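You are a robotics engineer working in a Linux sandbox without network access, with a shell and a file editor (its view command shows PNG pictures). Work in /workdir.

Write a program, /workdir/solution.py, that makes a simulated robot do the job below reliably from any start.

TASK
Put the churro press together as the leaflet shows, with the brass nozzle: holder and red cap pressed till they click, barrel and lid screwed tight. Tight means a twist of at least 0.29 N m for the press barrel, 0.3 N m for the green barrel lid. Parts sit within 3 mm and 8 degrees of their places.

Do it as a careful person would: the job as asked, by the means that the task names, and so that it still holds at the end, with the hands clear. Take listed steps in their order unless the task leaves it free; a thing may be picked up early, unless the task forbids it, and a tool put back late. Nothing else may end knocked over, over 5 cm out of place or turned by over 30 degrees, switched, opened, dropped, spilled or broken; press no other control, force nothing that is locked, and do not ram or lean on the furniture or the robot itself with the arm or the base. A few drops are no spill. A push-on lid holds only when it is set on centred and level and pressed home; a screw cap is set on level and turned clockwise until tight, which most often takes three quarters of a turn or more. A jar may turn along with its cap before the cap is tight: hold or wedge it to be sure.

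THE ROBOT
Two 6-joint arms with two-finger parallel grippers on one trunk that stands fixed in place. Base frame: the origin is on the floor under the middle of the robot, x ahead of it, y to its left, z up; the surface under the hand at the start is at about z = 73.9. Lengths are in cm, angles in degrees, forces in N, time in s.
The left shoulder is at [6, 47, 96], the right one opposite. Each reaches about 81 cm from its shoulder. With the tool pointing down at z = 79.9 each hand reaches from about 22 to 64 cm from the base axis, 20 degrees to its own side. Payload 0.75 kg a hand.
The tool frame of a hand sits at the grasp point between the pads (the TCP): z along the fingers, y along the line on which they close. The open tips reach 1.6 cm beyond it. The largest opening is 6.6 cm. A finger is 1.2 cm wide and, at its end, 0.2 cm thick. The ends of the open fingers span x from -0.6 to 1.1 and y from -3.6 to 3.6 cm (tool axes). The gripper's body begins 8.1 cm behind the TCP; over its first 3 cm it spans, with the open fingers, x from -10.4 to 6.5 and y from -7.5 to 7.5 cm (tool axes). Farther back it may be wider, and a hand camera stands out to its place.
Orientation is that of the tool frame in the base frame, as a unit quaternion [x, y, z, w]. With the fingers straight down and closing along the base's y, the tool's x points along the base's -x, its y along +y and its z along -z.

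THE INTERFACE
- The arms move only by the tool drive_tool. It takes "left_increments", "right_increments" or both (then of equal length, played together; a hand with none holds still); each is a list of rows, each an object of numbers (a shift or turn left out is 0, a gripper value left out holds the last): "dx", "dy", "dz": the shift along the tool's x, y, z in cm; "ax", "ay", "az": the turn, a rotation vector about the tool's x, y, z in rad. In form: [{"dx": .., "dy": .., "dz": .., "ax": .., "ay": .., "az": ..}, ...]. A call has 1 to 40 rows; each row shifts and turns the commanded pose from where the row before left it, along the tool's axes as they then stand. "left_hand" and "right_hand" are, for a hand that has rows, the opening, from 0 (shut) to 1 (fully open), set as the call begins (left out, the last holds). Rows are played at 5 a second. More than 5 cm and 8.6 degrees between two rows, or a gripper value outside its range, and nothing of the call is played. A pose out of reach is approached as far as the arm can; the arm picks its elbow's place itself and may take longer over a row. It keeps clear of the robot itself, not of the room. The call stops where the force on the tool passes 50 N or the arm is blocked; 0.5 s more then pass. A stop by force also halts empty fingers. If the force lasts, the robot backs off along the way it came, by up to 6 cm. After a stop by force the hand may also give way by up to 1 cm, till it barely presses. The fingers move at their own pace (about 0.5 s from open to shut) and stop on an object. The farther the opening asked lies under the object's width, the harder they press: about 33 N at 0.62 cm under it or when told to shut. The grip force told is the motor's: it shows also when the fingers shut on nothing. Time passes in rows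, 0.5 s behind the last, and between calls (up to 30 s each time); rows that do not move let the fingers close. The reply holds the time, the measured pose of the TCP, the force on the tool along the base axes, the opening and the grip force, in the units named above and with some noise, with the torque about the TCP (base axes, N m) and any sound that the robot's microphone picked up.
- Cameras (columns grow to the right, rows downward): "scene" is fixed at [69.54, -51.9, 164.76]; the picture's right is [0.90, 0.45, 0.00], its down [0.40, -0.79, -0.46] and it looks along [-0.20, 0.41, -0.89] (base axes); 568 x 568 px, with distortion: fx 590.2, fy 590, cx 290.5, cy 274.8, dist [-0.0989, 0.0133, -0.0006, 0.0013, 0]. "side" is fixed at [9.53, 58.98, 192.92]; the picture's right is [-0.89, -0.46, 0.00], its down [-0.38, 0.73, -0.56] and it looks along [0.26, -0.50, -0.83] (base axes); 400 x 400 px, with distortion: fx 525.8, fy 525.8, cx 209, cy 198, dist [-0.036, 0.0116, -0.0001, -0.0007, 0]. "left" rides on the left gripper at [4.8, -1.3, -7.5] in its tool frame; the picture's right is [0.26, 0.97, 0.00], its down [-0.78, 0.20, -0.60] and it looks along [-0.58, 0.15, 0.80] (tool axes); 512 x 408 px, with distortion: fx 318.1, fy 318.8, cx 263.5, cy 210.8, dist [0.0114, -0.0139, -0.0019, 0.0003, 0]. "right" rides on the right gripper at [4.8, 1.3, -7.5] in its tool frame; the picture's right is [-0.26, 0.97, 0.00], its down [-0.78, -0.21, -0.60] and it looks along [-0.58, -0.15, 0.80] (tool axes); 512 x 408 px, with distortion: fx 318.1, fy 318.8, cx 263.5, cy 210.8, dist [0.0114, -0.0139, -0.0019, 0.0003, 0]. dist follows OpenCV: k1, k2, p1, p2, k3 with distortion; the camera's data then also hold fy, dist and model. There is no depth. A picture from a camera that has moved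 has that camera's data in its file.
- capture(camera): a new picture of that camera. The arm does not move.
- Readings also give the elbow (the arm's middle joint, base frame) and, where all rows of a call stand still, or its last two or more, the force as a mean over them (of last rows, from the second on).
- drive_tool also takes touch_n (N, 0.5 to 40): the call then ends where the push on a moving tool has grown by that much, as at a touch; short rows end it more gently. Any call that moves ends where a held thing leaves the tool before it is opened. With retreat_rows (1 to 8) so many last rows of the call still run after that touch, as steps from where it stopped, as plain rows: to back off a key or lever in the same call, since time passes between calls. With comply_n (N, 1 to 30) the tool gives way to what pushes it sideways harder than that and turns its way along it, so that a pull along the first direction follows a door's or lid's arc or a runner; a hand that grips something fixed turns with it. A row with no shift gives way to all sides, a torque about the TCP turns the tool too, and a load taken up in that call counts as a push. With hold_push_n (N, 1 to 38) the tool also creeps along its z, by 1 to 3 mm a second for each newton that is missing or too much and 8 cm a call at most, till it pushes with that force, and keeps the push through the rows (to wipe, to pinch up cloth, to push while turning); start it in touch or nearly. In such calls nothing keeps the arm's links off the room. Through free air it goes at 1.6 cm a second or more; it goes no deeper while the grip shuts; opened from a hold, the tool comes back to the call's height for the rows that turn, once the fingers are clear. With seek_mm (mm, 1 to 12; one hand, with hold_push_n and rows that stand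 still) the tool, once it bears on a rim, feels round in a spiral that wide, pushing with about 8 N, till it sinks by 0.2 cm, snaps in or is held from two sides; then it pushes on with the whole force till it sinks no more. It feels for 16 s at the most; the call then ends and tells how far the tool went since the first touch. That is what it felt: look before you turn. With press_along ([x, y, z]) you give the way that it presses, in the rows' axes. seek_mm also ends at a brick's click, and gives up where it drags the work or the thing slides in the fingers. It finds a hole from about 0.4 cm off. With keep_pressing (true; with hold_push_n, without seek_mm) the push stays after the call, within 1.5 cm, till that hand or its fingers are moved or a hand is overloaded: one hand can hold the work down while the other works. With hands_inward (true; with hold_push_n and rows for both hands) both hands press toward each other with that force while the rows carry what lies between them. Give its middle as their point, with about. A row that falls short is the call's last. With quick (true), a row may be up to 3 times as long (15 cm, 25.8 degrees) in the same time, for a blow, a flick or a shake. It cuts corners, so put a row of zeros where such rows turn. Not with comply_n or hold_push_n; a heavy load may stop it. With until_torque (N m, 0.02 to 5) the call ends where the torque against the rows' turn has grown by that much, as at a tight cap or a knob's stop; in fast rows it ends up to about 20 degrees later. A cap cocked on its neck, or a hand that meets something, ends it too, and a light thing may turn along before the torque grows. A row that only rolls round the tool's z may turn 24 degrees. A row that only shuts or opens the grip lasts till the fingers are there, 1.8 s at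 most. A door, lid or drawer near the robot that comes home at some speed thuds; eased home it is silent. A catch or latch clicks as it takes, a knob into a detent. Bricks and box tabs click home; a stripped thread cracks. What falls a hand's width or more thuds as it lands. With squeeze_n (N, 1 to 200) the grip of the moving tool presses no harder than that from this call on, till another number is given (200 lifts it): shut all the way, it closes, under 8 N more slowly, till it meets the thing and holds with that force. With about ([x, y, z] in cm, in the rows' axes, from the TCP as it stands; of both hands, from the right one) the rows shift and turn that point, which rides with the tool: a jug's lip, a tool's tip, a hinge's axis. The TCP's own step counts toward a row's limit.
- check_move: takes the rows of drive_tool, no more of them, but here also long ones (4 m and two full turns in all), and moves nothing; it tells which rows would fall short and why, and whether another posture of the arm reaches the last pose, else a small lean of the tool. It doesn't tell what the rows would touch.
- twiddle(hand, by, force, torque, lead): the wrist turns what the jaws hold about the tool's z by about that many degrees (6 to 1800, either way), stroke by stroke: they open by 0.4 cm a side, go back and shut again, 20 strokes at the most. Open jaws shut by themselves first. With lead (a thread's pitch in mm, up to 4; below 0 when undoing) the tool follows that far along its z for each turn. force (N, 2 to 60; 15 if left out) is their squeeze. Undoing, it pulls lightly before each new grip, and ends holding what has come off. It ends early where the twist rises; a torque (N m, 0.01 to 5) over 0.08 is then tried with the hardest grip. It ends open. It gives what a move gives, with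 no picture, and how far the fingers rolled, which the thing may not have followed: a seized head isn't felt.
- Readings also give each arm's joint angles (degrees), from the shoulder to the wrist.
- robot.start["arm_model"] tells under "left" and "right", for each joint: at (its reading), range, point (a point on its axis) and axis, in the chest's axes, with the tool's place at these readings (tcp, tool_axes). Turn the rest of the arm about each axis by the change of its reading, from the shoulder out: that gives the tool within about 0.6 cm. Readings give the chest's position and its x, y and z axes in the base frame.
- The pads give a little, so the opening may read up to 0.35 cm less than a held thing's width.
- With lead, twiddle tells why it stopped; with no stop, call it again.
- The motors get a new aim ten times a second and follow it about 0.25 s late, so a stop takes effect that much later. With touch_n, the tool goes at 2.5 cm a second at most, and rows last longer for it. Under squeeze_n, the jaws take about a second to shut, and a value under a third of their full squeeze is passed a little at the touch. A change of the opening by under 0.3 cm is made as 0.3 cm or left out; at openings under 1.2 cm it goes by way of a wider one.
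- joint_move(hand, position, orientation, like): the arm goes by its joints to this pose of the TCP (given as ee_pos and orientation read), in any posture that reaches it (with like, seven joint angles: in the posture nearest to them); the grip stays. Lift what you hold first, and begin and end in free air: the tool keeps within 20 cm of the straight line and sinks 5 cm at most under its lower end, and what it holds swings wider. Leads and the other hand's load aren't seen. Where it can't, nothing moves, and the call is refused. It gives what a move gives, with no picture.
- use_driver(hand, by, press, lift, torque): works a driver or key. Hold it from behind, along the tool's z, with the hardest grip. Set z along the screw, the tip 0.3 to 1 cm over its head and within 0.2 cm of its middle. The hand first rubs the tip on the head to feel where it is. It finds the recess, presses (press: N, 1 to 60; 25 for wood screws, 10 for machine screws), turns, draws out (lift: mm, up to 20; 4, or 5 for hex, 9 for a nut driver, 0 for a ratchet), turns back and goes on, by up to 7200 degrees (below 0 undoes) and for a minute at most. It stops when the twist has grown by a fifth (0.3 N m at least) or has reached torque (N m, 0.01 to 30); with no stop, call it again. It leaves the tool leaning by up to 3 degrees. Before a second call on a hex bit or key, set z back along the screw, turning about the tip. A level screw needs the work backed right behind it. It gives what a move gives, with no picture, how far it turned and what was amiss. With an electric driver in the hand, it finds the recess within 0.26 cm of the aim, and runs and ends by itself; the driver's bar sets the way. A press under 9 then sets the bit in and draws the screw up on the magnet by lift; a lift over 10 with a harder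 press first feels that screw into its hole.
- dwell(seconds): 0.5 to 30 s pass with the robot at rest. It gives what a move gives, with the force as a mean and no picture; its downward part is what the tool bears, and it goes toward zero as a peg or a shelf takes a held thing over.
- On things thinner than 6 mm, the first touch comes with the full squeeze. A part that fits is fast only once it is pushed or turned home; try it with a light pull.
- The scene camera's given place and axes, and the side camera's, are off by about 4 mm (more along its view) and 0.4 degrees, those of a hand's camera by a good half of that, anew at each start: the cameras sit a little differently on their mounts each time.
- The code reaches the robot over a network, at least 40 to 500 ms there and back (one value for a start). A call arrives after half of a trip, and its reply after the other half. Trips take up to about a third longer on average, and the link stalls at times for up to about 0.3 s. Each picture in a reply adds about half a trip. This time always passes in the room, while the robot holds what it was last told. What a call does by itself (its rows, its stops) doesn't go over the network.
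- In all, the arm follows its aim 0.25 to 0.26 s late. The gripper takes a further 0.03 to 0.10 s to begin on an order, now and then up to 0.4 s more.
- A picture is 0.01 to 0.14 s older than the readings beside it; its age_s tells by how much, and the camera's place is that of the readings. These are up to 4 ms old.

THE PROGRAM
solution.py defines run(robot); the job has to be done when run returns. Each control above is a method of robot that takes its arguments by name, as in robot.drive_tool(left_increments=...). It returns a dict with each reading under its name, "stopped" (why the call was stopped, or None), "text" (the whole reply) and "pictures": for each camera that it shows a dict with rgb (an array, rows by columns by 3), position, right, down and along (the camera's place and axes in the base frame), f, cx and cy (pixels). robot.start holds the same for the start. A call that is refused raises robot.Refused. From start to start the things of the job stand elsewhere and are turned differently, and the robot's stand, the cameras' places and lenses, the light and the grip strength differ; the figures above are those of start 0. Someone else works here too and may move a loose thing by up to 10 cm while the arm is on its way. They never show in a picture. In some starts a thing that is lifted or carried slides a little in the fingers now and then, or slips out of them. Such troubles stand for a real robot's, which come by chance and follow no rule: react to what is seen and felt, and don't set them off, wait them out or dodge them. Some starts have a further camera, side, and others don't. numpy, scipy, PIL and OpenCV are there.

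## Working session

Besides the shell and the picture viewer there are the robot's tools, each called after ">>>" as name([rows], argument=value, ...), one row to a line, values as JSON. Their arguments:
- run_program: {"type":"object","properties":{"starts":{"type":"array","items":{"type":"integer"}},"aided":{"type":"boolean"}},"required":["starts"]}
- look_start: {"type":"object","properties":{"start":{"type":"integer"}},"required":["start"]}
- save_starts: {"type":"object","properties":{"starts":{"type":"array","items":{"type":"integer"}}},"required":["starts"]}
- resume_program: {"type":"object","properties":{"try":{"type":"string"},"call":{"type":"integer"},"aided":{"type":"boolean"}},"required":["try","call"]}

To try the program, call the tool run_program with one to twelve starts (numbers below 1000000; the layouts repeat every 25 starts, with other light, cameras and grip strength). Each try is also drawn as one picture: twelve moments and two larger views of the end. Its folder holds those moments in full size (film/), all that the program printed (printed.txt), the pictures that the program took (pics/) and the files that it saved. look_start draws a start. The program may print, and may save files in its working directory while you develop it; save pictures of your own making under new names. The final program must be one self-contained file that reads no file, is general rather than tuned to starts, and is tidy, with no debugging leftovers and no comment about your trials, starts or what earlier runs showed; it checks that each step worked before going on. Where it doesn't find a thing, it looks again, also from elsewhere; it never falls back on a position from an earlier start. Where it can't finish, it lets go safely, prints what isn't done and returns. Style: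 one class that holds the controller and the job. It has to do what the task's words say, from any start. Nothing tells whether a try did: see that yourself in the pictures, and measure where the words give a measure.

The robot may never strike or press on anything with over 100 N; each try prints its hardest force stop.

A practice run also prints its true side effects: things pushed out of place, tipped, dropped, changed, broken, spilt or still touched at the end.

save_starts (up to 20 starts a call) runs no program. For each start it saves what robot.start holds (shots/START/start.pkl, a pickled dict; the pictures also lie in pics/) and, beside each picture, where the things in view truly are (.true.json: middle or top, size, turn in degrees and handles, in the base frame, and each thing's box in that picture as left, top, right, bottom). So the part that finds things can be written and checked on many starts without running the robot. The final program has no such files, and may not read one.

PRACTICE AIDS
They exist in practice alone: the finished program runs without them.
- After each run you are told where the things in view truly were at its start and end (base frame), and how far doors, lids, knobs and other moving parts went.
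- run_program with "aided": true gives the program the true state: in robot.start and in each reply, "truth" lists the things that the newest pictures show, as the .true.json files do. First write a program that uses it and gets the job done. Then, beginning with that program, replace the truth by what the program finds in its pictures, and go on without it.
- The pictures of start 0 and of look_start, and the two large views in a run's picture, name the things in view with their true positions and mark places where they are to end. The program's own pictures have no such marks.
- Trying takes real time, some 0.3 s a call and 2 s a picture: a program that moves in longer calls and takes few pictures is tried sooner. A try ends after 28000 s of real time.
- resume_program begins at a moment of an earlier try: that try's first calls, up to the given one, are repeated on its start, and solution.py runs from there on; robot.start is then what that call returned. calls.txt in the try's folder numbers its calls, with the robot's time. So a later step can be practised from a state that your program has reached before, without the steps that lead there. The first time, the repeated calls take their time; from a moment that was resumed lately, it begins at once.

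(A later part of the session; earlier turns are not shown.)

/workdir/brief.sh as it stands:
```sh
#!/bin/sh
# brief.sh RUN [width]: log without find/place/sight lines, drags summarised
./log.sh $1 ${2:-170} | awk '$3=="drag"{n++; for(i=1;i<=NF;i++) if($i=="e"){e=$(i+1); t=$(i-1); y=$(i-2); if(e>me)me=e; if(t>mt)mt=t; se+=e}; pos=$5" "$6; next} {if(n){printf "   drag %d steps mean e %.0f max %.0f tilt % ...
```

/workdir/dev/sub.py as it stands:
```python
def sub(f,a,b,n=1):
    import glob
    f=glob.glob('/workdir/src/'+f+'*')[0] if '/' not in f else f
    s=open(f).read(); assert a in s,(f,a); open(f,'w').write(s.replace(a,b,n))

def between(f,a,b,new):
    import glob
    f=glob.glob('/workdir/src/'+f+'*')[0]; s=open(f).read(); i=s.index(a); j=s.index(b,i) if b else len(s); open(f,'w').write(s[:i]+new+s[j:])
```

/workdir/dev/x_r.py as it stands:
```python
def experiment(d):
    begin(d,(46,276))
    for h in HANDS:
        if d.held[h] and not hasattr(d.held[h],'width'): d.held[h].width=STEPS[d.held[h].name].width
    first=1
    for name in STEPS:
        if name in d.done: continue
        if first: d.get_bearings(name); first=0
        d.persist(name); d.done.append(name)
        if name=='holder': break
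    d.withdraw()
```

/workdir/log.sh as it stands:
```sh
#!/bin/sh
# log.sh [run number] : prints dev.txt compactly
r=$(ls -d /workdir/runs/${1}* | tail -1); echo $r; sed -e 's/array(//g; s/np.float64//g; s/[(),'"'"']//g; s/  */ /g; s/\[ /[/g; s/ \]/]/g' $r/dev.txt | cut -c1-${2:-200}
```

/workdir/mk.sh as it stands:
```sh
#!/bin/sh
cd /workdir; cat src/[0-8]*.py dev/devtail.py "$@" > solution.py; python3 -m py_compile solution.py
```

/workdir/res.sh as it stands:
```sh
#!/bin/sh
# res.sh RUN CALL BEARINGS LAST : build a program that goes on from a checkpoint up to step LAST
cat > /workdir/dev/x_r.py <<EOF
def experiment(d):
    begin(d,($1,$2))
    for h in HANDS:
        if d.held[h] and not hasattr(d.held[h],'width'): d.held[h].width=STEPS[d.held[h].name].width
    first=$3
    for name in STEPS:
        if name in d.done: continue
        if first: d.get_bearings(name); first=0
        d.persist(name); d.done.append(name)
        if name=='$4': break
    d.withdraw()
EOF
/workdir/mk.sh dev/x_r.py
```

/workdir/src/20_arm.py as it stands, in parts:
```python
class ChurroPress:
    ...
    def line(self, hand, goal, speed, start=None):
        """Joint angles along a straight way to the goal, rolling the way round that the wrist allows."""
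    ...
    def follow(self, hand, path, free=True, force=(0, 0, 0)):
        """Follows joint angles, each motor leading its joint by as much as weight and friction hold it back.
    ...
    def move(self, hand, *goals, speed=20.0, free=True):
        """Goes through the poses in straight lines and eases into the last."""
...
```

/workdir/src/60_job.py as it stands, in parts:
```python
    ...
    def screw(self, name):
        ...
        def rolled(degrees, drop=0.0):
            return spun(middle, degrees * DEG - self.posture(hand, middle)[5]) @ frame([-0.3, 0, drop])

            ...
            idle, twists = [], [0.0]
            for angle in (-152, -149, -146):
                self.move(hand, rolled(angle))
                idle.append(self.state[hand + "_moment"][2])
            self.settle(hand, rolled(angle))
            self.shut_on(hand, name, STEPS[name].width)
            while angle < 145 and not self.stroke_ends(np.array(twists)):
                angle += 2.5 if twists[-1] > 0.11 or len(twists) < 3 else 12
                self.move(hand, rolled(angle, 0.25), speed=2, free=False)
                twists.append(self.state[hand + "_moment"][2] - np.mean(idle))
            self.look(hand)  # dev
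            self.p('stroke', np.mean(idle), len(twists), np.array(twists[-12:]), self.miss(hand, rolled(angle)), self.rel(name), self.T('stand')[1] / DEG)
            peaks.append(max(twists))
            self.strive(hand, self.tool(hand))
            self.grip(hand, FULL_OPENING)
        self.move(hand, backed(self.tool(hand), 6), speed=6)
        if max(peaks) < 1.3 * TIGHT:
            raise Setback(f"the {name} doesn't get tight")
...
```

```bash
cd /workdir && cat src/45_find.py src/50_plan.py
```

```text
    # ------------------------------------------------------------------ finding things

    def resting(self, name, tilt):
        """A part's poses at each heading when it rests, so tilted, with its middle over the origin."""
        part, poses = self.parts[name], []
        count = part.turns if tilt in (0, 180) else 32
        for yaw in np.arange(count) * 2 * np.pi / count:
            axes = rotation(Z * yaw) @ rotation(Y * tilt * DEG)
            poses.append(frame(-(axes @ part.middle) * [1, 1, 0] - Z * (part.edges[:, :3] @ axes[2]).min(), axes))
        return poses

    def home_in(self, name, pose, views, span, doubt, scene=(), turns=(0,), axes=np.eye(3)):
        """Searches within a span along each of the axes, and at these turns about the vertical, then fits the part."""
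        centre = carry(pose, self.parts[name].middle)
        pitch = min((np.linalg.norm(view.camera[:3, 3] - centre) for view in views), default=40) / 150
        shifts = grid(*[np.linspace(-s, s, 2 * min(round(s / pitch), 45) + 1) for s in span]) @ axes.T
        best = []
        for turn in turns:
            turned = frame(centre - rotation(Z * turn) @ centre, rotation(Z * turn)) @ pose
            edges, colour = self.match(name, turned, shifts, views, scene, pieces=150)
            merit = edges * (0.3 + colour)
            best.append((merit.max(), shifted(turned, shifts[merit.argmax()])))
        found = self.fit(name, max(best, key=lambda pair: pair[0])[1], views, doubt, scene, axes)
        found.edges, found.colour = (value[0] for value in self.match(name, found.pose, np.zeros((1, 3)), views, scene))
        found.merit = found.edges * (0.3 + found.colour)
        return found

    def allow_lean(self, name, found, views):
        """The same fit, unless the part fits clearly better when it leans."""
        centre, scene = carry(found.pose, self.parts[name].middle), self.scene(name, found.pose)
        doubt = [0.3, 0.3, 0.3, 0.1, 0.1, 0.05 * (self.parts[name].turns > 1)]
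        leaned = [frame(centre, rotation(11 * DEG * heading(way))) @ shifted(found.pose, -centre) for way in np.arange(6) * 60 * DEG]
        best = max((self.home_in(name, pose, views, (0.4, 0.4, 0.5), doubt, scene) for pose in leaned), key=lambda fit: fit.score)
        self.p('lean', name, found.score, best.score, angle_between(best.pose[:3, 2], Z) / DEG)
        return best if best.score > 1.1 * found.score else found

    def crowds(self, name, pose):
        """Whether the part would lie deep in another thing there."""
        spots = carry(pose, self.parts[name].spots)
        return any(np.mean(distance_to(self.parts[other].solids, carry(inverse(place), spots)) < 0.15) > 0.3
                   for other, place in self.things.items() if other != name and "tray" not in other + name)

    def search(self, name, views, tilt, low, high):
        """The best fit of a part, resting at this tilt, anywhere between two corners of the table."""
        part, poses, hits, fits = self.parts[name], self.resting(name, tilt), [], []
        pitch, height = (1.0, 0.0) if part.size > 10 else (0.5, 0.75 * TRAY_FLOOR)
        tile = grid(*[np.arange(-7.5, 8) * pitch] * 2, [0])
        rough = poses[:1] if part.size < 5 and tilt in (0, 180) else poses
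        for centre in grid(*[np.arange(a, b, 16 * pitch) + 8 * pitch for a, b in zip(low, high)], [self.table + height]):
            near = self.best_views(views, centre + tile, 5)
            for pose in rough:
                edges, colour = self.match(name, shifted(pose, centre), tile, near, pieces=60)
                merit = edges * (0.3 + colour)
                hits.append((merit.max(), shifted(pose, centre + tile[merit.argmax()])))
        hits = [hit for hit in sorted(hits, key=lambda hit: -hit[0])[:60] if not self.crowds(name, hit[1])]
        turns = np.linspace(-np.pi, np.pi, 2 * len(poses) // len(rough) + 1) / len(rough) if len(poses) > 1 else (0,)
        doubt = [0.3, 0.3, 0.3, *[0.04 if tilt or name == "nozzle" else 0.005] * 2, 0.05 * (len(poses) > 1)]
        least = 0.5 * hits[0][0] if hits else 0
        while hits and len(fits) < 6 and hits[0][0] >= least:
            pose = hits[0][1]
            near = self.best_views(views, carry(pose, part.spots), 8)
            fits.append(self.home_in(name, pose, near, (pitch, pitch, height), doubt, self.scene(name, pose), turns))
            hits = [hit for hit in hits if np.linalg.norm(carry(hit[1], part.spots) - carry(pose, part.spots), axis=1).max() > 3]
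        return max(fits, key=lambda found: found.merit, default=None)

    def best_views(self, views, points, count):
        """The views that show most of these points, and from nearest."""
        worth = [self.at_pixels(view.clear, self.project(view, points)).mean()
                 / np.linalg.norm(view.camera[:3, 3] - points.mean(0)) for view in views]
        return [views[i] for i in np.argsort(worth)[::-1][:count] if worth[i] > 0]

    def find_leaflet(self):
        """The leaflet is the steep plane that holds most of the features high over the table."""
        points = self.cloud - self.table * Z
        points = points[(points[:, 2] > 3) & (points[:, 2] < 28) & (points[:, 0] > 58) & (points[:, 0] < 90)]
        basis, dice = np.c_[np.ones(len(points)), points[:, 1:]], np.random.default_rng(0)
        trios = [dice.choice(len(points), 3, replace=False) for _ in range(200 if len(points) > 3 else 0)]
        on_plane = max((np.abs(basis @ np.linalg.lstsq(basis[trio], points[trio, 0], rcond=None)[0] - points[:, 0]) < 0.3
                        for trio in trios), key=np.sum, default=np.zeros(1))
        if on_plane.sum() >= 15:
            x, slant, lean = np.linalg.lstsq(basis[on_plane], points[on_plane, 0], rcond=None)[0]
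            y = np.percentile(points[on_plane, 1], (1, 99)).mean()
            axes = rotation(-Z * np.arctan(slant)) @ rotation(Y * np.arctan(lean))
            self.things["leaflet"] = frame([x + slant * y, y, self.table], axes)

    def scene(self, name, pose):
        """The things, resting or held, that may hide a part at this pose."""
        loads = [(load.name, self.tool(hand) @ load.pose) for hand, load in self.held.items() if load]
        return [(other, place) for other, place in [*self.things.items(), *loads] if other != name and self.parts[other].colour
                and np.linalg.norm((carry(place, self.parts[other].middle) - pose[:3, 3])[:2]) < self.parts[other].size + 12]

    def borne_out(self, name, found):
        """Whether a fit is too good for chance. Long straight edges fit by chance more easily."""
        return found.score > (0.45 if self.parts[name].size > 7.5 else 0.34)

    def sight(self, name, views, span=1.0, turns=(0,)):
        """Updates the pose of a thing from views of its place. Tells whether it is still there."""
        part, pose = self.parts[name], self.things[name]
        tilt = 0.04 if name == "nozzle" or abs(pose[2, 2]) < 0.7 else 0.004
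        doubt = [0.5, 0.5, 0.15, tilt, tilt, 0.05 * (part.turns > 1 or abs(pose[2, 2]) < 0.7)]
        found = self.home_in(name, pose, views, (span, span, 0), doubt, self.scene(name, pose), turns)
        self.p('sight', name, found.score, found.edges, found.colour, (found.pose - pose)[:3, 3], self.off(name, found.pose))
        there = self.borne_out(name, found) and found.colour > 0.12
        if there:
            self.things[name] = found.pose
        return there

    def check_places(self, hand, names):
        """Makes sure that nobody has moved these things, as far as the hand sees them. Each is doubted once a step."""
        view = self.look(hand)
        for name in (name for name in names if name not in self.done + self.doubted):
            pose = self.things[name]
            found = self.fit(name, pose, [view], [0.3, 0.3, 0.1, 0.004, 0.004, 0.01], self.scene(name, pose))
            self.p('place', name, found.score, found.count)
            if found.count > 60 and not self.borne_out(name, found):
                self.doubted.append(name)
                raise Setback(f"the {name} isn't where it was")

    def find(self, name, views, low, high, tilts):
        """Searches the views for a thing between two corners of the table. Tells whether it is there."""
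        fits = [self.search(name, views, tilt, low, high) for tilt in tilts]
        found = max(filter(None, fits), key=lambda fit: fit.merit * fit.score * (3 + fit.pose[2, 2]), default=None)
        self.p('find', name, *[np.array([f.merit, f.score]) for f in fits if f], self.off(name, found and found.pose))
        if found and found.merit > 0.18 and self.borne_out(name, found):
            self.things[name] = found.pose
        return name in self.things

    def tilts(self, name):
        """The tilts, in degrees, at which a thing can rest."""
        return [0, *filter(None, [self.parts[name].lying])]

    def find_things(self, names):
        """Surveys the table and finds these things: near where they were, or on their tray's side of the stand, else
        anywhere in new views."""
        views, before, missing = self.survey(), {name: self.things.pop(name, None) for name in names}, {}
        self.things["platform"] = frame(self.table * Z)
        self.find_leaflet()
        for name, pose in before.items():
            side = 0 if name == "stand" else 1 if name in ("left_tray", "pan", "seal", "nozzle", "steel_nozzle") else -1
            place = np.array([51, self.things.get("stand", frame(6 * Y))[1, 3] + 24 * side])
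            place = place if pose is None else carry(pose, self.parts[name].middle)[:2]
            if not self.find(name, views, place - [16, 20], place + [16, 20], self.tilts(name)):
                missing[name] = place
        self.reseat()
        for name, place in missing.items():
            self.find_again(name, place)

    def find_again(self, name, place):
        """Looks for a thing in new views, round a place and then all over the table, and makes sure of it from near."""
        views = []
        for places in (np.array([place]), grid((28, 52), (-42, -14, 14, 42))):
            for x, y in places:
                views += self.views_of(self.nearer_hand(y), np.array([x, y, self.table]), 36, ((-50, 5), (0, 15), (50, 5)))
            if self.find(name, views, places.min(0) - 15, places.max(0) + 15, self.tilts(name)):
                middle = carry(self.things[name], self.parts[name].middle)
                self.reseat()
                if self.sight(name, self.views_of(self.nearer_hand(middle[1]), middle, 24) or views):
                    return
                del self.things[name]
        if name in STEPS or name == "stand":
            raise Setback(f"the {name} isn't to be found")

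    def nearer_hand(self, y):
        """The hand that looks at things on this side of the table."""
        hand = "left" if y > 0 else "right"
        return OTHER[hand] if self.held[hand] else hand

    # ------------------------------------------------------------------ planning

    def gaps(self, points, skip=()):
        """How far points lie from the table and the things on it."""
        flat = points.reshape(-1, 3)
        gaps = flat[:, 2] - self.table
        for name, pose in self.things.items():
            part = self.parts[name]
            near = np.flatnonzero(np.linalg.norm(flat - carry(pose, part.middle), axis=1) < part.size + 8)
            if len(near) and name not in skip:
                gaps[near] = np.minimum(gaps[near], distance_to(part.solids, carry(inverse(pose), flat[near])))
        return gaps.reshape(points.shape[:-1])

    def clearance(self, hand, poses, opening, load=None, skip=()):
        """The gaps round the hand, and round what it holds, with one row for each of its poses."""
        balls = hand_balls(hand, opening)
        if load:
            points = carry(load.pose, few(self.parts[load.name].edges[:, :3], 120))
            balls = np.vstack([balls, np.c_[points, np.zeros(len(points))]])
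        return self.gaps(np.array([carry(pose, balls[:, :3]) for pose in poses]), skip) - balls[:, 3]

    def leeway(self, hand, pose):
        """How far a pose keeps the arm from its limits, a straight elbow and a straight wrist."""
        q = self.posture(hand, pose)
        return min(self.joint_margin(q), (q[2] - 25 * DEG) / 5, q[4] - 16 * DEG)

    def strain(self, hand, poses, opening, skip=()):
        """How awkward a row of poses is for an arm. It is over 50 where one touches something, infinite if out of reach."""
        leeway = min(self.leeway(hand, pose) for pose in poses)
        if leeway < 2 * DEG:
            return np.inf
        q, gaps = np.array([self.posture(hand, pose) for pose in poses]), self.clearance(hand, poses, opening, skip=skip)
        if np.ptp(q, axis=0).max() > 70 * DEG:
            return np.inf
        balls = hand_balls(hand, opening)
        room = np.minimum(0.15 + 0.7 * (1.6 - balls[:, 2]), 1) + balls[:, 3] / 2
        crowding = (np.maximum(1 - gaps / room, 0) ** 2).max(0).sum()
        return 3 * DEG / leeway + 0.08 * (q[:, [3, 5]] ** 2).sum(1).mean() + crowding + 50 * (gaps.min() < 0)

    def within_reach(self, hand, pose, least=0):
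        """The pose, drawn toward the shoulder as far as is needed to reach it; None if that doesn't help."""
        inward = unit((self.shoulder[hand] - pose[:3, 3]) * [1, 1, 0])
        nearer = (shifted(pose, inward * gone) for gone in range(least, 25))
        return next((pose for pose in nearer if self.leeway(hand, pose) > 2 * DEG), None)

    def sweep(self, hand, stops, pitch):
        """Joint angles that lead from the arm's posture through the given ones, each about a pitch from the last."""
        path = [self.joints(hand)]
        for q in stops:
            poses = [self.forward(hand, path[-1] + (q - path[-1]) * s) for s in np.linspace(0, 1, 5)]
            steps = [inverse(a) @ b for a, b in zip(poses, poses[1:])]
            length = sum(max(np.linalg.norm(s[:3, 3]), 30 * np.linalg.norm(rotation_vector(s[:3, :3]))) for s in steps)
            shares = np.linspace(0, 1, int(length / pitch) + 2)[1:]
            path += list(path[-1] + np.outer(shares - 0.11 * np.sin(2 * np.pi * shares), q - path[-1]))
        return path[1:]

    def travel(self, hand, goal):
        """Goes to a pose by the lowest way that keeps the hand and its load clear of things."""
        start, ways = self.tool(hand), []
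        for height, inward in [(-10, 0), *itertools.product((14, 20, 26, 32, 38, 44), (0, 10))]:
            vias = [self.within_reach(hand, shifted(pose, Z * max(self.table + height - pose[2, 3], 0)), inward)
                    for pose in (start, goal) if inward or self.table + height > pose[2, 3]]
            stops = [self.motor_angles(hand, pose, self.posture(hand, pose)) for pose in [*vias, goal] if pose is not None]
            if self.joint_margin(stops[-1]) < -2 * DEG:
                raise Setback(f"the {hand} arm can't reach {goal[:3, 3].round(1)}")
            poses = np.array([start] + [self.correction(hand, q) @ self.forward(hand, q) for q in self.sweep(hand, stops, 1.5)])
            gaps = self.clearance(hand, poses, self.opening(hand), self.held[hand]).min(1)
            near_ends = [gaps[end] - 0.2 + 0.15 * np.linalg.norm(poses[:, :3, 3] - poses[end, :3, 3], axis=1) for end in (0, -1)]
            ways.append(((gaps - np.minimum(np.minimum(*near_ends), 3)).min(), gaps.min() - min(gaps[0], 0.3), stops))
            if ways[-1][0] >= 0:
                break
        _, gap, stops = max(ways, key=lambda way: way[0])
        if gap < -0.2:
            raise Setback(f"the {hand} arm has no clear way to {goal[:3, 3].round(1)}")
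        self.follow(hand, self.sweep(hand, stops, 2.2 if self.held[hand] else 2.8))

    def seat(self, name):
        """Where a part belongs."""
        step, stand = STEPS[name], self.things["stand"]
        x, y, _ = carry(self.things[step.on], [-0.95 * (name == "pan"), 0, self.parts[step.on].height])
        return frame([x, y, stand[2, 3] + step.height], stand[:3, :3])

    def reseat(self):
        """What has been fitted goes where the stand goes."""
        for name in self.done if "stand" in self.things else ():
            self.things[name] = self.seat(name)

    def ways_in(self, name):
        """The rows of poses by which a part can come to its seat: the pan from the side, the others from above."""
        seat, over = self.seat(name), Z * STEPS[name].entry
        if name == "pan":
            return [[seat @ frame(over + [-0.8, side, 0.6]), seat @ frame(over + [-0.8, 0, 0.6]), seat] for side in (9.5, -9.5)]
        spins = np.arange(0, 360, 180 if name == "holder" else 15) * DEG
        return [[shifted(spun(seat, spin), up) for up in (over + 1.2 * Z, STEPS[name].rest * Z)] for spin in spins]

    def best_way(self, hand, grasp, width, ways):
        """Of the ways that a part can go, the one that is easiest with this grasp: its strain and the part's poses."""
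        opening = min(width + 1, FULL_OPENING)
        return min(((self.strain(hand, [pose @ grasp for pose in way], opening), way) for way in ways), key=lambda pair: pair[0])

    def grasps(self, hand, name, higher):
        """The ways to grip a part as it rests: how unfavourable each is, the tool's pose in the part's frame, and the width.

        The pan is taken by its handle, the seal by its wall, and the others across their axes. A short part that lies
        against something can also be taken by its ends, to be laid aside."""
        pose, part, tips, width = self.things[name], self.parts[name], STEPS[name].tips, STEPS[name].width
        if pose[2, 2] > 0.7:
            for spin, lean in grid(np.arange(0, 360, 180 if name == "pan" else 15), (0, 10, 20, 30, 40, -10, -20, -30)) * DEG:
                axes = tool_axes(spin, lean)
                contact = [-6.6 * (name == "pan"), 0, tips + higher + 0.5 * np.cos(lean) + 0.5 * abs(np.sin(lean))]
                yield 1.5 * abs(lean), frame(contact - axes @ [0.3, -2.12 * SIDE[hand] * (name == "seal"), 1.1], axes), width
            return
        across, levels = np.arctan2(pose[2, 1], pose[2, 0]), (4.5, 6.5, tips + 0.9) if tips > 5 else (tips + 0.35,)
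        pad = np.array([0.3, 0, 0.6 + 1.3 * higher])
        for roll, half, lean, level in grid((0, 12, 24, -12, -24), (0, 180), np.r_[30:150:10, -30:-150:-10], levels):
            axes = tool_axes(across + (half + roll) * DEG, lean * DEG)
            drawback = (abs(lean) + 2 * abs(roll)) * DEG + 0.1 * abs(level - part.middle[2])
            yield drawback, frame(level * Z - axes @ pad, axes), width
        for roll, spin in grid((0, 15, 30, -15, -30), (-90, 90)) * DEG if part.height < 5 else ():
            axes = tool_axes(across + roll, -90 * DEG) @ rotation(Z * spin)
            yield 4 + abs(roll), frame(part.middle - axes @ pad, axes), part.height

    def plan(self, name, ways, hands=HANDS):
        """The hand and the grasp with which a part is best taken and brought along one of the ways, or None.

        Where room is short, the fingers open less, or grip higher."""
        lift, best, least = Z * (5 if name == "nozzle" else 2.5), None, 50
        options = [(penalty + drawback, hand, grasp, width, min(width + room, FULL_OPENING))
                   for penalty, (room, higher) in enumerate(((1.8, 0), (1.0, 0), (1.2, 0.42)))
                   for hand in hands for drawback, grasp, width in self.grasps(hand, name, higher)]
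        for cost, hand, grasp, width, opening in sorted(options, key=lambda option: option[0]):
            if cost + 0.3 > least:
                break
            tool = self.things[name] @ grasp
            cost += self.strain(hand, [backed(tool, 6.5), backed(tool, 2), tool, shifted(tool, lift)], opening)
            if cost < least:
                gap = min(self.clearance(hand, [tool], shut, skip=(name,)).min() for shut in (width, (width + opening) / 2))
                cost += self.best_way(hand, grasp, width, ways)[0] + 10 * max(0.15 - gap, 0) + 50 * (gap < 0)
            if cost < least:
                least, best = cost, SimpleNamespace(hand=hand, grasp=grasp, width=width, opening=opening, lift=lift)
                best.cost = cost  # dev
        return best

    def ways_aside(self, name, ready=True):
        """The rows of poses by which a part can be put down on the bare table, upright or lying, and ready for a hand
        to fit it from there."""
        things, part, options = dict(self.things), self.parts[name], []
        poses = [pose for tilt in self.tilts(name) for pose in self.resting(name, tilt)[::4]]
        for place, pose in itertools.product(grid([29], [-24, 22], [self.table]), poses):
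            pose = self.things[name] = shifted(pose, place)
            free = self.gaps(carry(pose, few(part.edges[:, :3], 60)) + 0.5 * Z, (name,)).min() > 0.4
            if free and (not ready or self.plan(name, self.ways_in(name), ["left" if place[1] > 0 else "right"])):
                spins = np.arange(0, 360, 360 if name == "pan" else 180 if name == "holder" else 12) * DEG
                options += [[shifted(spun(pose, spin), 3 * Z), spun(pose, spin)] for spin in spins]
        self.things = things
        return options

    def tightness(self, poses, room):
        """For each pose of the stand, the square of what it lacks of so much room."""
        rim = few(self.parts["stand"].solids[0].edges[:, :3], 70) * [1, 1, 0] + 0.9 * Z
        gaps = self.gaps(np.array([carry(pose, rim) for pose in poses]), ("stand", *self.done))
        return np.maximum(room - gaps.min(1), 0) ** 2

    def column_first(self):
        """Whether the stand has its column, and not its open side, toward the robot."""
        return bool(self.things["stand"][0, 0] < 0)

    def stand_site(self):
        """The stand's pose at the site: square to the robot, and clear of the trays. If the pan is still to go in
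        from the far side, the site is nearer the left arm."""
        places = grid(np.arange(-1.2, 2.5, 0.3), np.arange(-2, 3.5, 0.5), [0])
        site = frame([*SITE, self.things["stand"][2, 3]], rotation(Z * np.pi * self.column_first()))
        site = site @ frame([-1, -4.5 * (self.column_first() and "pan" not in self.done), 0])
        costs = 20 * self.tightness([shifted(site, place) for place in places], 1.0) + np.linalg.norm(places, axis=1)
        return shifted(site, places[costs.argmin()])

    def stand_route(self):
        """The poses by which the stand goes to the site. Till the pan is in, they end where a hand has room for that."""
        stand, site = self.things["stand"], self.stand_site()

        def route(via, pitch):
            corners = np.array([stand[:3, 3], via, site[:3, 3]])
            gone = np.cumsum(np.linalg.norm(np.diff(corners, axis=0, prepend=corners[:1]), axis=1))
            poses = [frame([np.interp(s, gone, column) for column in corners.T],
                           rotation(Z * (yaw_of(stand) + min(s / 12, 1) * yaw_of(site @ inverse(stand)))))
                     for s in np.linspace(0, gone[-1], int(gone[-1] / pitch) + 2)]
            return gone[-1] + 10 * pitch * self.tightness(poses, 1.5).sum(), poses

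        vias = grid(np.arange(27, 45, 1.5), stand[1, 3] + np.arange(-4, 4.1), [stand[2, 3]])
        poses = route(min(vias, key=lambda via: route(via, 1.0)[0]), 0.35)[1]
        return list(itertools.takewhile(lambda pose: "pan" in self.done or carry(pose, -8 * X)[0] > 25, poses))

    def stand_grasp(self, route, tired):
        """The hand that can best draw the stand, its pose in the stand's frame, and the width that it grips.

        That is the wall of the ring or else, since the stand easily tips toward its column, the column's foot."""
        holds, plans = [(0, np.array([6.4, 0, 5]), yaw, 3.9) for yaw in (0, np.pi)], []
        if not self.column_first():
            holds = [(2 * abs(bearing), 3.1 * heading(bearing) + 7.8 * Z, bearing + spin, 1.3)
                     for bearing, spin in grid((-75, -65, -55, -45, 45, 55, 65, 75), (-90, 90)) * DEG]
        for hand, (cost, point, yaw, width), lean in itertools.product(HANDS, holds, np.arange(-50, 51, 5) * DEG):
            axes = tool_axes(yaw, lean)
            grasp = frame(point - axes @ [0.3, 0, 0.6], axes)
            for pose, skip in ((route[0], ()), (route[-1], ("stand", "pan"))):
                cost += self.strain(hand, [backed(pose @ grasp, back) for back in (6, 1.2)], width + 1.3, skip)
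            if cost < 50 and min(self.leeway(hand, pose @ grasp) for pose in route[::3]) > 2 * DEG:
                plans.append((cost + abs(lean) + 50 * (hand == tired), hand, grasp, width))
        if not plans:
            raise Setback("no hand reaches the stand")
        return min(plans, key=lambda plan: plan[0])[1:]
```

```bash
cd /workdir && cat dev/devtail.py dev/full.py; ls runs/054_start117; ./brief.sh 054_start117 220 | grep -E "stroke|standturn|CHECK"
```

```text
import pickle, os, time, traceback, sys
def light(v): return SimpleNamespace(**{k:x for k,x in v.__dict__.items() if k in('hand','rgb','q','opening','read_tool','read_camera','lens','camera','tool','n','truth','tag')})
RAW=[]
class Dev(ChurroPress):
    def __init__(s, robot):
        s.ncall=0; s.saved=[]; s.logf=open('dev.txt','a'); s.truth={}
        s.note_truth(robot.start)
        ChurroPress.__init__(s, robot)
    def note_truth(s,r):
        for t in r.get('truth',[]) or []: s.truth[t['name']]=t
    def p(s,*a):
        np.set_printoptions(precision=2,suppress=True,linewidth=200)
        print('[%d %.0fs]'%(s.ncall,s.state['t']),*[round(float(x),2) if isinstance(x,(float,np.floating)) else x for x in a],file=s.logf,flush=True)
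    def call(s,name,**k):
        r=ChurroPress.call(s,name,**k); s.ncall+=1; s.note_truth(r)
        for h in HANDS:
            if h+'_increments' in k: RAW.append(dict(n=s.ncall,hand=h,aim=s.aim[h],read=s.reading(h),q=s.joints(h),F=np.r_[r[h+'_force'],r[h+'_moment']],load=s.held[h] and s.held[h].name,by=[f.name for f in traceback.extract_stack()[-7:-2]],way=sys._getframe(2).f_locals.get('way'),free=sys._getframe(2).f_locals.get('free')))
        if name!='capture':
            extra=[l for l in r['text'].split('\n') if l and not l.startswith(('t:','left_','right_','chest','left joints','right joints'))]
            if extra and not(len(extra)==1 and extra[0].startswith('stops so far')): s.p('   >>',name,{a:b for a,b in k.items() if 'increments' not in a},extra)
        return r
    def look(s,hand):
        v=ChurroPress.look(s,hand); v.n=s.ncall; v.truth=dict(s.truth); v.tag=getattr(s,'tag',''); s.saved.append(light(v)); return v
    def checkpoint(s,name=''):
        D={k:v for k,v in s.__dict__.items() if k not in('robot','logf','saved','parts')}
        for k in('views','overview'):
            if k in D: D[k]=[light(v) for v in D[k]]
        D['matches']=[]; D['views']=[]
        pickle.dump(D,open(f'ck_{s.ncall}.pkl','wb')); s.p('CHECKPOINT',name)
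    def restore(s,path):
        st=s.state; s.__dict__.update(pickle.load(open(path,'rb'))); s.state=st
    def finish(s):
        pickle.dump((RAW,{k:v for k,v in s.robot.start.items() if k!='pictures'}),open('raw.pkl','wb'))
        pickle.dump((s.saved,dict(table=s.table,error=s.error,shoulder=s.shoulder,cloud=getattr(s,'cloud',None))),open('views.pkl','wb'))
    def T(s,name):
        if not s.truth: return 0,0,0
        t=s.truth[[n for n in s.truth if name in n][0]]; return np.array(t['centre']),t['yaw']*DEG,t['tilt']
    def F(s,h): return np.array(s.state[h+'_force']),np.array(s.state[h+'_moment'])
    def move(s,h,*g,**k):
        m=s.miss(h,g[-1]); ChurroPress.move(s,h,*g,**k)
        with open('moves.txt','a') as f: print(s.ncall,h[0],m,'->',s.miss(h,g[-1]),k.get('free',True)*1,s.bias[h]/DEG,s.band[h]/DEG,file=f)
    def rel(s,n):
        N=dict(pan='drip pan',holder='nozzle holder',nozzle='brass star nozzle',seal='red seal ring',barrel='press barrel',plunger='plunger',lid='green barrel lid',disc='wooden palm disc',cap='red end cap')
        if N[n] not in s.truth: return None
        t=s.truth[N[n]]; S=s.truth['green press stand']; R=rotation(Z*(S['yaw']+90)*DEG)
        return 'true',R.T@(np.array(t['centre'])-S['centre'])+[1+1.8*(n=='pan'),0,4.35-t['size'][2]/2],t['yaw']-S['yaw'],t['tilt']
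    def off(s,n,P=0):
        N=dict(stand='green press stand',pan='drip pan',holder='nozzle holder',nozzle='brass star nozzle',seal='red seal ring',barrel='press barrel',plunger='plunger',lid='green barrel lid',disc='wooden palm disc',cap='red end cap',steel_nozzle='plain steel nozzle',left_tray='nozzle tray',right_tray='plunger tray')
        if P is None or N[n] not in s.truth: return ''
        P=s.things[n] if np.ndim(P)==0 else P; t=s.truth[N[n]]
        return 'off',carry(P,[{'stand':1,'pan':-1.8}.get(n,0),0,t['size'][2]/2])-t['centre'],'tilt',round(angle_between(P[:3,2],Z)/DEG),t['tilt']
    def pload(s,view,load,found,slid):
        f=slid if slid.score>found.score*min(1.08+2*angle_between(slid.pose[:3,2],found.pose[:3,2]),1.38) else found; new=inverse(view.tool)@f.pose
        s.p('load',load.name,found.score,slid.score,(new-load.pose)[:3,3],rotation_vector(new[:3,:3]@load.pose[:3,:3].T)/DEG,s.off(load.name,f.pose))
    def bel(s,h):
        P=inverse(s.things['stand'])@s.tool(h)@s.held[h].pose; return 'believed',P[:3,3],P[:2,2]/DEG
def begin(d,run=None):
    s=int(os.getcwd().split('start')[-1])
    if run: d.restore(f'/workdir/runs/{run[0]:03d}_start{s}/ck_{run[1]}.pkl')
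    else: d.restore(f'/workdir/runs/012_start{s}/ck_42.pkl'); d.things=pickle.load(open(f'/workdir/ck/things{s}.pkl','rb'))
def run(robot):
    d=Dev(robot)
    try: experiment(d)
    except Exception: traceback.print_exc(); d.p(traceback.format_exc())
    finally: d.finish()
def aims_at(d,run,call):
    s=int(os.getcwd().split('start')[-1]); R,_=pickle.load(open(f'/workdir/runs/{run:03d}_start{s}/raw.pkl','rb'))
    for h in HANDS: d.aim[h]=next(r['aim'] for r in R if r['hand']==h and r['n']>call)
def experiment(d): d.run()
calls.txt
ck_198.pkl
ck_262.pkl
ck_307.pkl
ck_340.pkl
ck_566.pkl
ck_585.pkl
ck_645.pkl
ck_693.pkl
ck_906.pkl
ck_92.pkl
ck_949.pkl
dev.txt
film
film.png
moves.txt
pics
printed.txt
raw.pkl
solution.py
views.pkl
[92 205s] CHECKPOINT pan
[198 397s] CHECKPOINT holder
[262 494s] CHECKPOINT nozzle
[307 567s] CHECKPOINT seal
[340 635s] CHECKPOINT barrel
[422 780s] stroke 0.09 28 [0.03 0.06 0.05 0.03 0.07 0.05 0.05 0.07 -0.02 0.06 0.06 0.09] [0.04 -0.03 0.2] true [0. -0.02 9.5] 62.0 0 -91.0
[458 834s] stroke 0.11 27 [0.08 0.02 0.01 0.02 0. 0.03 0.05 0.03 0. 0.03 0.07 0.] [0.03 -0.04 0.17] true [0. -0.02 9.3] 130.0 0 -91.0
[495 888s] stroke 0.1 29 [0.04 0.03 0.07 0.06 0.1 0.08 0.09 0.07 0.04 0.04 0.04 0.06] [0.03 0.02 0.2] true [0. -0.02 9.2] 193.0 0 -91.0
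[533 944s] stroke 0.08 28 [0.04 0.05 0.1 0.09 0.11 0.1 0.04 0.07 0.07 0.07 0.06 0.07] [0.03 -0.04 0.21] true [0. -0.02 9.] 261.0 0 -91.0
[556 976s] stroke 0.11 14 [0.09 0.16 0.22 0.14 0.27 0.33 0.39 0.4 0.35 0.49 0.59 0.44] [-0.06 -0.02 0.03] true [-0.02 -0.03 9.] 239.0 0 -103.0
[560 982s] standturn -1.18 -13.47 -13.0
[566 999s] CHECKPOINT plunger
[645 1191s] CHECKPOINT plunger
[693 1269s] CHECKPOINT lid
[783 1411s] stroke 0.09 28 [0.07 0.05 0.04 0.06 0.06 0.07 0.08 0.06 0.07 0.04 0.03 0.03] [0.02 0.03 0.17] true [-0.02 -0.05 19.7] 121.0 0 -104.0
[818 1464s] stroke 0.11 27 [0.05 0.02 0.03 0.02 0.03 0.07 0.05 0.08 0.05 -0.02 0.05 0.04] [0.01 0.02 0.21] true [-0.04 0.05 19.6] 189.0 0 -104.0
[855 1519s] stroke 0.1 27 [0.05 0.08 0.07 0.06 0.05 0.02 0.03 -0. 0.06 0.02 0.06 0.03] [0.03 0.02 0.13] true [-0.02 -0.05 19.4] 257.0 0 -104.0
[896 1574s] stroke 0.12 33 [0.3 0.32 0.3 0.34 0.36 0.39 0.4 0.39 0.48 0.42 0.5 0.64] [0.02 -0.1 0.2] true [0.02 -0.05 19.3] 50.0 0 -117.0
[900 1579s] standturn -13.99 -26.94 -27.0
[906 1589s] CHECKPOINT disc
[949 1663s] CHECKPOINT cap
```

```bash
cd /workdir && python3 dev/rawq.py 054_start117 538 557 | cut -c1-200; python3 dev/rawq.py 054_start117 880 897 | cut -c1-200; cat dev/rawq.py
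```

```text
538 r move [27.6 -0.5 94.5] [0.2 0.4 0.8] [  63.4   32.8   64.1    4.3   82.5 -152.3] [ 0.  -0.1 -1.4  0.1  0.2  1. ] [ -6. -12.  -3.]
539 r move [27.6 -0.4 94.4] [0.2 0.3 0.7] [  63.4   33.1   63.7    4.3   82.8 -149. ] [-0.  -0.4 -0.9  0.1 -0.1  0.9] [ -6. -11.  -2.]
540 r move [27.7 -0.4 94.4] [-0.   0.1  1.7] [  63.4   33.1   63.7    4.2   82.8 -145.8] [-0.  -1.8 -0.1  0.2 -0.1  0.7] [ 6. 12. -0.]
541 r move [27.7 -0.5 94.4] [-0.1  0.1  1.7] [  63.4   33.    63.8    4.2   82.7 -145.8] [ 0.  -1.8  0.   0.3 -0.2  0.6] [ 7. 13.  1.]
542 r shut_o [27.6 -0.5 94.4] [-0.   0.1  1.7] [  63.4   32.8   64.2    4.3   82.3 -145.7] [ 0.  -1.6 -0.4  0.2  0.2  0.5] [ 8. 13.  0.]
543 r move [27.6 -0.5 94.4] [-0.1  0.1  0.1] [  63.4   32.7   64.5    4.3   82.  -143.5] [ 0.1 -0.  -0.2  0.1 -0.1  1. ] [ 6.  9. 10.]
544 r move [27.6 -0.5 94.4] [0.2 0.5 0.7] [  63.4   32.7   64.5    4.3   81.9 -141. ] [ 0.1  0.  -1.3  0.2  0.1  1. ] [ -5. -10.  -1.]
545 r move [27.6 -0.4 94.3] [0.1 0.5 0.7] [  63.5   32.7   64.4    4.2   81.9 -129. ] [ 0.1  0.1 -1.4  0.2  0.4  1. ] [ -5. -12.  -0.]
546 r move [27.6 -0.4 94.3] [0.5 0.3 0.7] [  63.5   32.9   64.1    4.2   82.2 -126.6] [-0.4 -0.1 -1.1  0.3  0.1  1.1] [ -6. -12.   0.]
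547 r move [27.6 -0.4 94.3] [0.4 0.3 0.7] [  63.5   33.    64.     4.2   82.4 -123.5] [-0.3 -0.1 -1.1  0.3 -0.1  0.5] [ -6. -12.   1.]
548 r move [27.6 -0.4 94.3] [ 0.2 -0.   0.1] [  63.5   32.9   64.1    4.2   82.1 -121.5] [-0.3 -0.  -0.1  0.3 -0.   1. ] [ 5. 10. 10.]
549 r move [27.6 -0.4 94.3] [0.4 0.3 0.7] [  63.5   32.8   64.3    4.2   81.9 -119.3] [-0.3  0.1 -1.5  0.3  0.4  1.3] [ -4. -10.   0.]
550 r move [27.6 -0.4 94.3] [0.4 0.3 0.7] [  63.5   33.    64.     4.2   82.2 -116.6] [-0.3 -0.1 -1.2  0.3  0.2  1.2] [ -5. -10.   1.]
551 r move [27.6 -0.3 94.3] [0.4 0.3 0.7] [  63.5   33.1   63.9    4.3   82.3 -114.3] [-0.3 -0.1 -1.2  0.2  0.1  1.4] [ -6. -13.   1.]
552 r move [27.6 -0.3 94.3] [0.3 0.3 0.7] [  63.5   33.2   63.8    4.3   82.4 -111.9] [-0.2 -0.2 -1.1  0.2  0.   1.5] [ -6. -13.   0.]
553 r move [27.6 -0.3 94.3] [0.3 0.2 0.6] [  63.5   33.3   63.6    4.3   82.5 -109.7] [-0.2 -0.3 -0.8  0.2 -0.1  1.8] [-1. -3.  3.]
554 r move [27.7 -0.2 94.3] [ 0.1 -0.   0.1] [  63.5   33.    64.     4.2   81.9 -107. ] [-0.2  0.1 -0.3  0.3  0.3  1.6] [ 5. 11. 10.]
555 r move [27.6 -0.3 94.3] [0.2 0.4 0.7] [  63.5   33.1   64.     4.2   82.1 -104.4] [-0.2 -0.  -1.5  0.3  0.4  1.5] [-2. -6.  1.]
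557 r screw [27.6 -0.3 94.3] [0.2 0.2 1.3] [  63.5   33.1   64.     4.2   82.1 -104.3] [-0.1 -1.1 -0.7  0.1 -0.1  0.3] [ 5. 12.  4.]
880 r move [28.  -0.1 95.6] [0.5 0.1 0.4] [63.1 34.  59.9  4.4 85.7 38.1] [-0.4 -0.1 -0.5  0.  -0.3  1.1] [-1. -3.  3.]
881 r move [28.  -0.1 95.6] [0.5 0.3 0.7] [63.1 34.  59.9  4.4 85.7 40.5] [-0.3 -0.1 -1.1  0.  -0.3  1.2] [-4. -6.  2.]
882 r move [28.  -0.1 95.6] [0.5 0.3 0.6] [63.1 34.  59.9  4.4 85.7 42.9] [-0.3 -0.2 -0.9  0.  -0.3  1.3] [2. 4. 4.]
883 r move [28.1 -0.1 95.6] [0.6 0.2 0.6] [63.1 34.  59.9  4.4 85.7 45.5] [-0.4 -0.2 -0.9  0.  -0.3  1.2] [-1. -2.  3.]
884 r move [28.1 -0.1 95.6] [0.5 0.2 0.6] [63.1 34.  59.9  4.4 85.7 48.1] [-0.4 -0.2 -0.8 -0.  -0.3  1.1] [ -5. -10.  -1.]
885 r move [28.1 -0.1 95.6] [ 0.4 -0.   1.6] [63.1 34.  60.   4.4 85.6 50.6] [-0.4 -1.6 -0.3  0.  -0.3  1.1] [ 7. 15.  2.]
886 r move [28.1 -0.1 95.6] [ 0.4 -0.   0.3] [63.1 34.  60.   4.4 85.6 52.9] [-0.5 -0.2 -0.2  0.  -0.3  1.3] [-3. -6.  1.]
887 r move [28.1 -0.1 95.6] [ 0.4 -0.   0.5] [63.1 34.  60.   4.4 85.6 55.2] [-0.5 -0.5 -0.2  0.  -0.3  1.5] [3. 6. 7.]
888 r move [28.1 -0.1 95.6] [ 0.4 -0.   0.5] [63.1 34.  60.   4.4 85.6 57.9] [-0.5 -0.5 -0.1  0.  -0.3  1.3] [2. 4. 5.]
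889 r move [28.1 -0.2 95.6] [ 0.4 -0.   1.6] [63.1 33.7 60.5  4.4 85.2 60.2] [-0.5 -1.4 -0.6  0.   0.1  1.5] [ 8. 16.  2.]
890 r move [28.1 -0.2 95.6] [0.6 0.2 0.7] [63.1 33.7 60.4  4.4 85.4 62.8] [-0.5 -0.1 -1.2  0.   0.   1.4] [ -8. -14.   1.]
891 r move [28.  -0.2 95.6] [0.6 0.2 0.6] [63.  33.8 60.2  4.5 85.6 65. ] [-0.4 -0.2 -0.8 -0.1 -0.2  1.6] [ -6. -14.   0.]
892 r move [28.1 -0.1 95.6] [ 0.3 -0.1  0.5] [63.1 33.9 60.2  4.3 85.3 67.7] [-0.4 -0.5 -0.1  0.1 -0.1  1.4] [ 6. 10.  7.]
893 r move [28.1 -0.2 95.6] [ 0.4 -0.1  1.6] [63.  33.7 60.5  4.4 85.2 70.3] [-0.4 -1.6 -0.4  0.1  0.   1.3] [ 8. 14.  2.]
894 r move [28.1 -0.2 95.5] [ 0.4 -0.1  0.3] [63.  33.7 60.5  4.4 85.1 72.4] [-0.4 -0.2 -0.3  0.1  0.2  1.7] [ 5. 10.  9.]
895 r move [28.1 -0.2 95.5] [ 0.4 -0.1  0.4] [63.  33.6 60.6  4.4 85.  74.8] [-0.4 -0.1 -0.5  0.2  0.3  1.8] [ 6. 11.  9.]
897 r screw [28.1 -0.2 95.5] [0.2 0.2 1.2] [63.  33.6 60.7  4.4 84.9 74.9] [-0.1 -0.9 -0.7  0.1 -0.   0. ] [ 6. 10.  5.]
exec(open('/workdir/dev/off.py').read())
RAW,st=pickle.load(open(f'runs/{sys.argv[1]}/raw.pkl','rb')); d=ChurroPress(SimpleNamespace(start=st))
for i,r in enumerate(RAW):
    if int(sys.argv[2])<=r['n']<=int(sys.argv[3]):
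        aim=next(x['aim'] for x in RAW[i+1:] if x['hand']==r['hand'])
        print(r['n'],r['hand'][0],r['by'][-2][:6],r['read'][:3,3].round(1),(aim-r['read'])[:3,3].round(1),(r['q']/DEG).round(1),((d.solve(r['hand'],aim,r['q'])-r['q'])/DEG).round(1),r['F'][:3].round())
```

```bash
cd /workdir && cp -r src src_054 && python3 - <<'EOF'
exec(open('/workdir/dev/sub.py').read())
sub('60',"""                self.move(hand, rolled(angle, 0.25), speed=2, free=False)
""","""                self.follow(hand, self.line(hand, rolled(angle, 0.25), 2), free=False, force=-10 * Z * (max(twists) > 0.18))
""")
sub('60',"""rises, since fingers that slip round a tight part lever it over.\"\"\"""","""rises, since fingers that slip round a tight part lever it over. The hand then also holds the press down.\"\"\"""")
EOF
./res.sh 54 340 0 lid
```

```text
(no output)
```

>>> resume_program(try="054_start117", call=340, aided=true)

```text
start 117: the program ran to its end; ended at 1582 s after 553 calls; force stops 0; side effects: none; picture: runs/055_start117/film.png
truly, at the start (base frame, cm): green press stand middle [48.7, 6.1, 79.0], turned -84.0 degrees; drip pan middle [49.6, 37.4, 76.7], turned -91.0 degrees; brass star nozzle middle [54.0, 18.8, 77.6], turned -155.0 degrees; red seal ring middle [41.0, 32.4, 75.7], turned -91.0 degrees; plunger middle [56.1, -18.1, 82.1], turned -79.0 degrees; wooden palm disc middle [56.4, -26.3, 76.1], turned -31.0 degrees; nozzle holder middle [45.1, -9.8, 77.0], turned 89.0 degrees; press barrel middle [56.6, -10.7, 77.9], turned -138.0 degrees; green barrel lid middle [45.6, -20.0, 76.3], turned -79.0 degrees; red end cap middle [39.1, -26.7, 75.5], turned 87.0 degrees; plain steel nozzle middle [44.7, 24.2, 77.8], turned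 -91.0 degrees; nozzle tray middle [47.8, 30.6, 77.0], turned -91.0 degrees; plunger tray middle [51.1, -19.4, 75.3], turned -79.0 degrees
truly, at the end (base frame, cm): green press stand middle [29.1, 0.0, 79.0], turned -97.0 degrees; drip pan middle [25.3, 0.5, 77.7], turned -96.0 degrees; brass star nozzle middle [28.1, 0.0, 83.4], turned -162.0 degrees; red seal ring middle [28.2, 0.0, 85.3], turned -54.0 degrees; plunger middle [28.1, 0.1, 92.6], turned -48.0 degrees; wooden palm disc middle [56.4, -26.3, 76.1], turned -31.0 degrees; nozzle holder middle [28.1, 0.1, 83.2], turned 82.0 degrees; press barrel middle [28.1, 0.1, 89.4], turned 134.0 degrees; green barrel lid middle [28.1, 0.1, 95.0], turned -58.0 degrees; red end cap middle [39.1, -26.7, 75.5], turned 87.0 degrees; plain steel nozzle middle [44.7, 24.2, 77.8], turned -91.0 degrees; nozzle tray middle [47.8, 30.6, 77.0], turned -91.0 degrees; plunger tray middle [51.1, -19.4, 75.3], turned -79.0 degrees
Setback with the plunger: the right arm stopped in row 6 (right hand): the held thing left the tool; the commanded pose is now the measured one.
```

```bash
cd /workdir && ./brief.sh 055_start117 220 | grep -E "stroke|standturn|CHECK"
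```

```text
[340 635s] CHECKPOINT barrel
[424 780s] stroke 0.12 27 [0.01 -0. 0.01 0.03 0.04 0.07 -0.02 0.05 0.02 0.04 0.02 -0.01] [0.04 -0.06 0.14] true [0. -0.02 9.5] 64.0 0 -91.0
[460 834s] stroke 0.09 28 [0.07 0.03 0.02 0.04 0.06 0.04 0.03 0.07 0.09 0.03 0.04 0.07] [0.05 -0.02 0.2] true [0. -0.02 9.3] 129.0 0 -91.0
[495 887s] stroke 0.1 27 [0.02 0.07 0.05 0.08 0.01 0.02 0.05 0.06 0.02 0.09 0.04 0.1] [0.01 -0.03 0.22] true [0. -0.02 9.2] 198.0 0 -91.0
[532 942s] stroke 0.09 28 [0.08 0.06 0.08 0.06 0.08 0.08 0.02 -0. 0.06 0.09 0.09 0.06] [0.04 -0.01 0.16] true [0. -0.02 9.] 264.0 0 -91.0
[549 970s] stroke 0.1 9 [0. 0.04 0.05 0.07 0.41 0.43 0.52 0.66 0.7] [-0. -0.1 0.08] true [-0. 0.07 9.] 233.0 0 -92.0
[553 975s] standturn -1.18 -2.93 -2.0
[559 992s] CHECKPOINT plunger
[634 1183s] CHECKPOINT plunger
[678 1255s] CHECKPOINT lid
[769 1399s] stroke 0.12 27 [0. 0.02 0.03 0.02 0.01 0.01 0.06 0.02 0.06 0. 0.06 0.03] [0.01 0.03 0.15] true [0.1 0.07 19.7] 110.0 0 -92.0
[804 1452s] stroke 0.09 27 [-0.02 0.08 0.07 0.05 0.07 0.07 0.04 0.07 0.07 0.04 0.04 0.04] [0.01 0.01 0.19] true [0. -0.03 19.6] 177.0 0 -92.0
[841 1507s] stroke 0.12 27 [0.03 0.04 0.03 0.03 0.02 0.02 0. 0. 0.01 0.03 -0.01 0.01] [-0.01 -0.01 0.19] true [0.1 -0.05 19.4] 246.0 0 -93.0
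[880 1559s] stroke 0.1 30 [0.22 0.21 0.28 0.31 0.36 0.36 0.38 0.41 0.57 0.67 0.69 0.76] [0.08 -0.14 0.15] true [-0. -0.02 19.3] 39.0 0 -97.0
[884 1564s] standturn -2.85 -7.38 -7.0
```

```bash
cd /workdir && cat dev/panhist.py; python3 dev/panhist.py 2>&1 | tail -40 | cut -c1-220
```

```text
exec(open('/workdir/dev/off.py').read())
for run in sorted(sum((glob.glob(f'/workdir/runs/{a}*/views.pkl') for a in sys.argv[1:]),[])):
    V,M=pickle.load(open(run,'rb')); last=None; out=[]
    for v in V:
        s=v.truth.get('green press stand'); p=v.truth.get('drip pan')
        if s and p:
            r=rotation(Z*(s['yaw']+90)*DEG).T@(np.array(p['centre'])-s['centre'])
            if abs(r[0]+3.8)<1.5 and abs(r[1])<1 and r[2]<-1.25:
                k=np.array([r[0],s['yaw']/30])
                if last is None or np.abs(k-last).max()>.08: out.append(f"{v.n}:{r[0]:.2f}/{s['yaw']:.0f}"); last=k
    print(run.split('/')[3],V[-1].n,' '.join(out))
```

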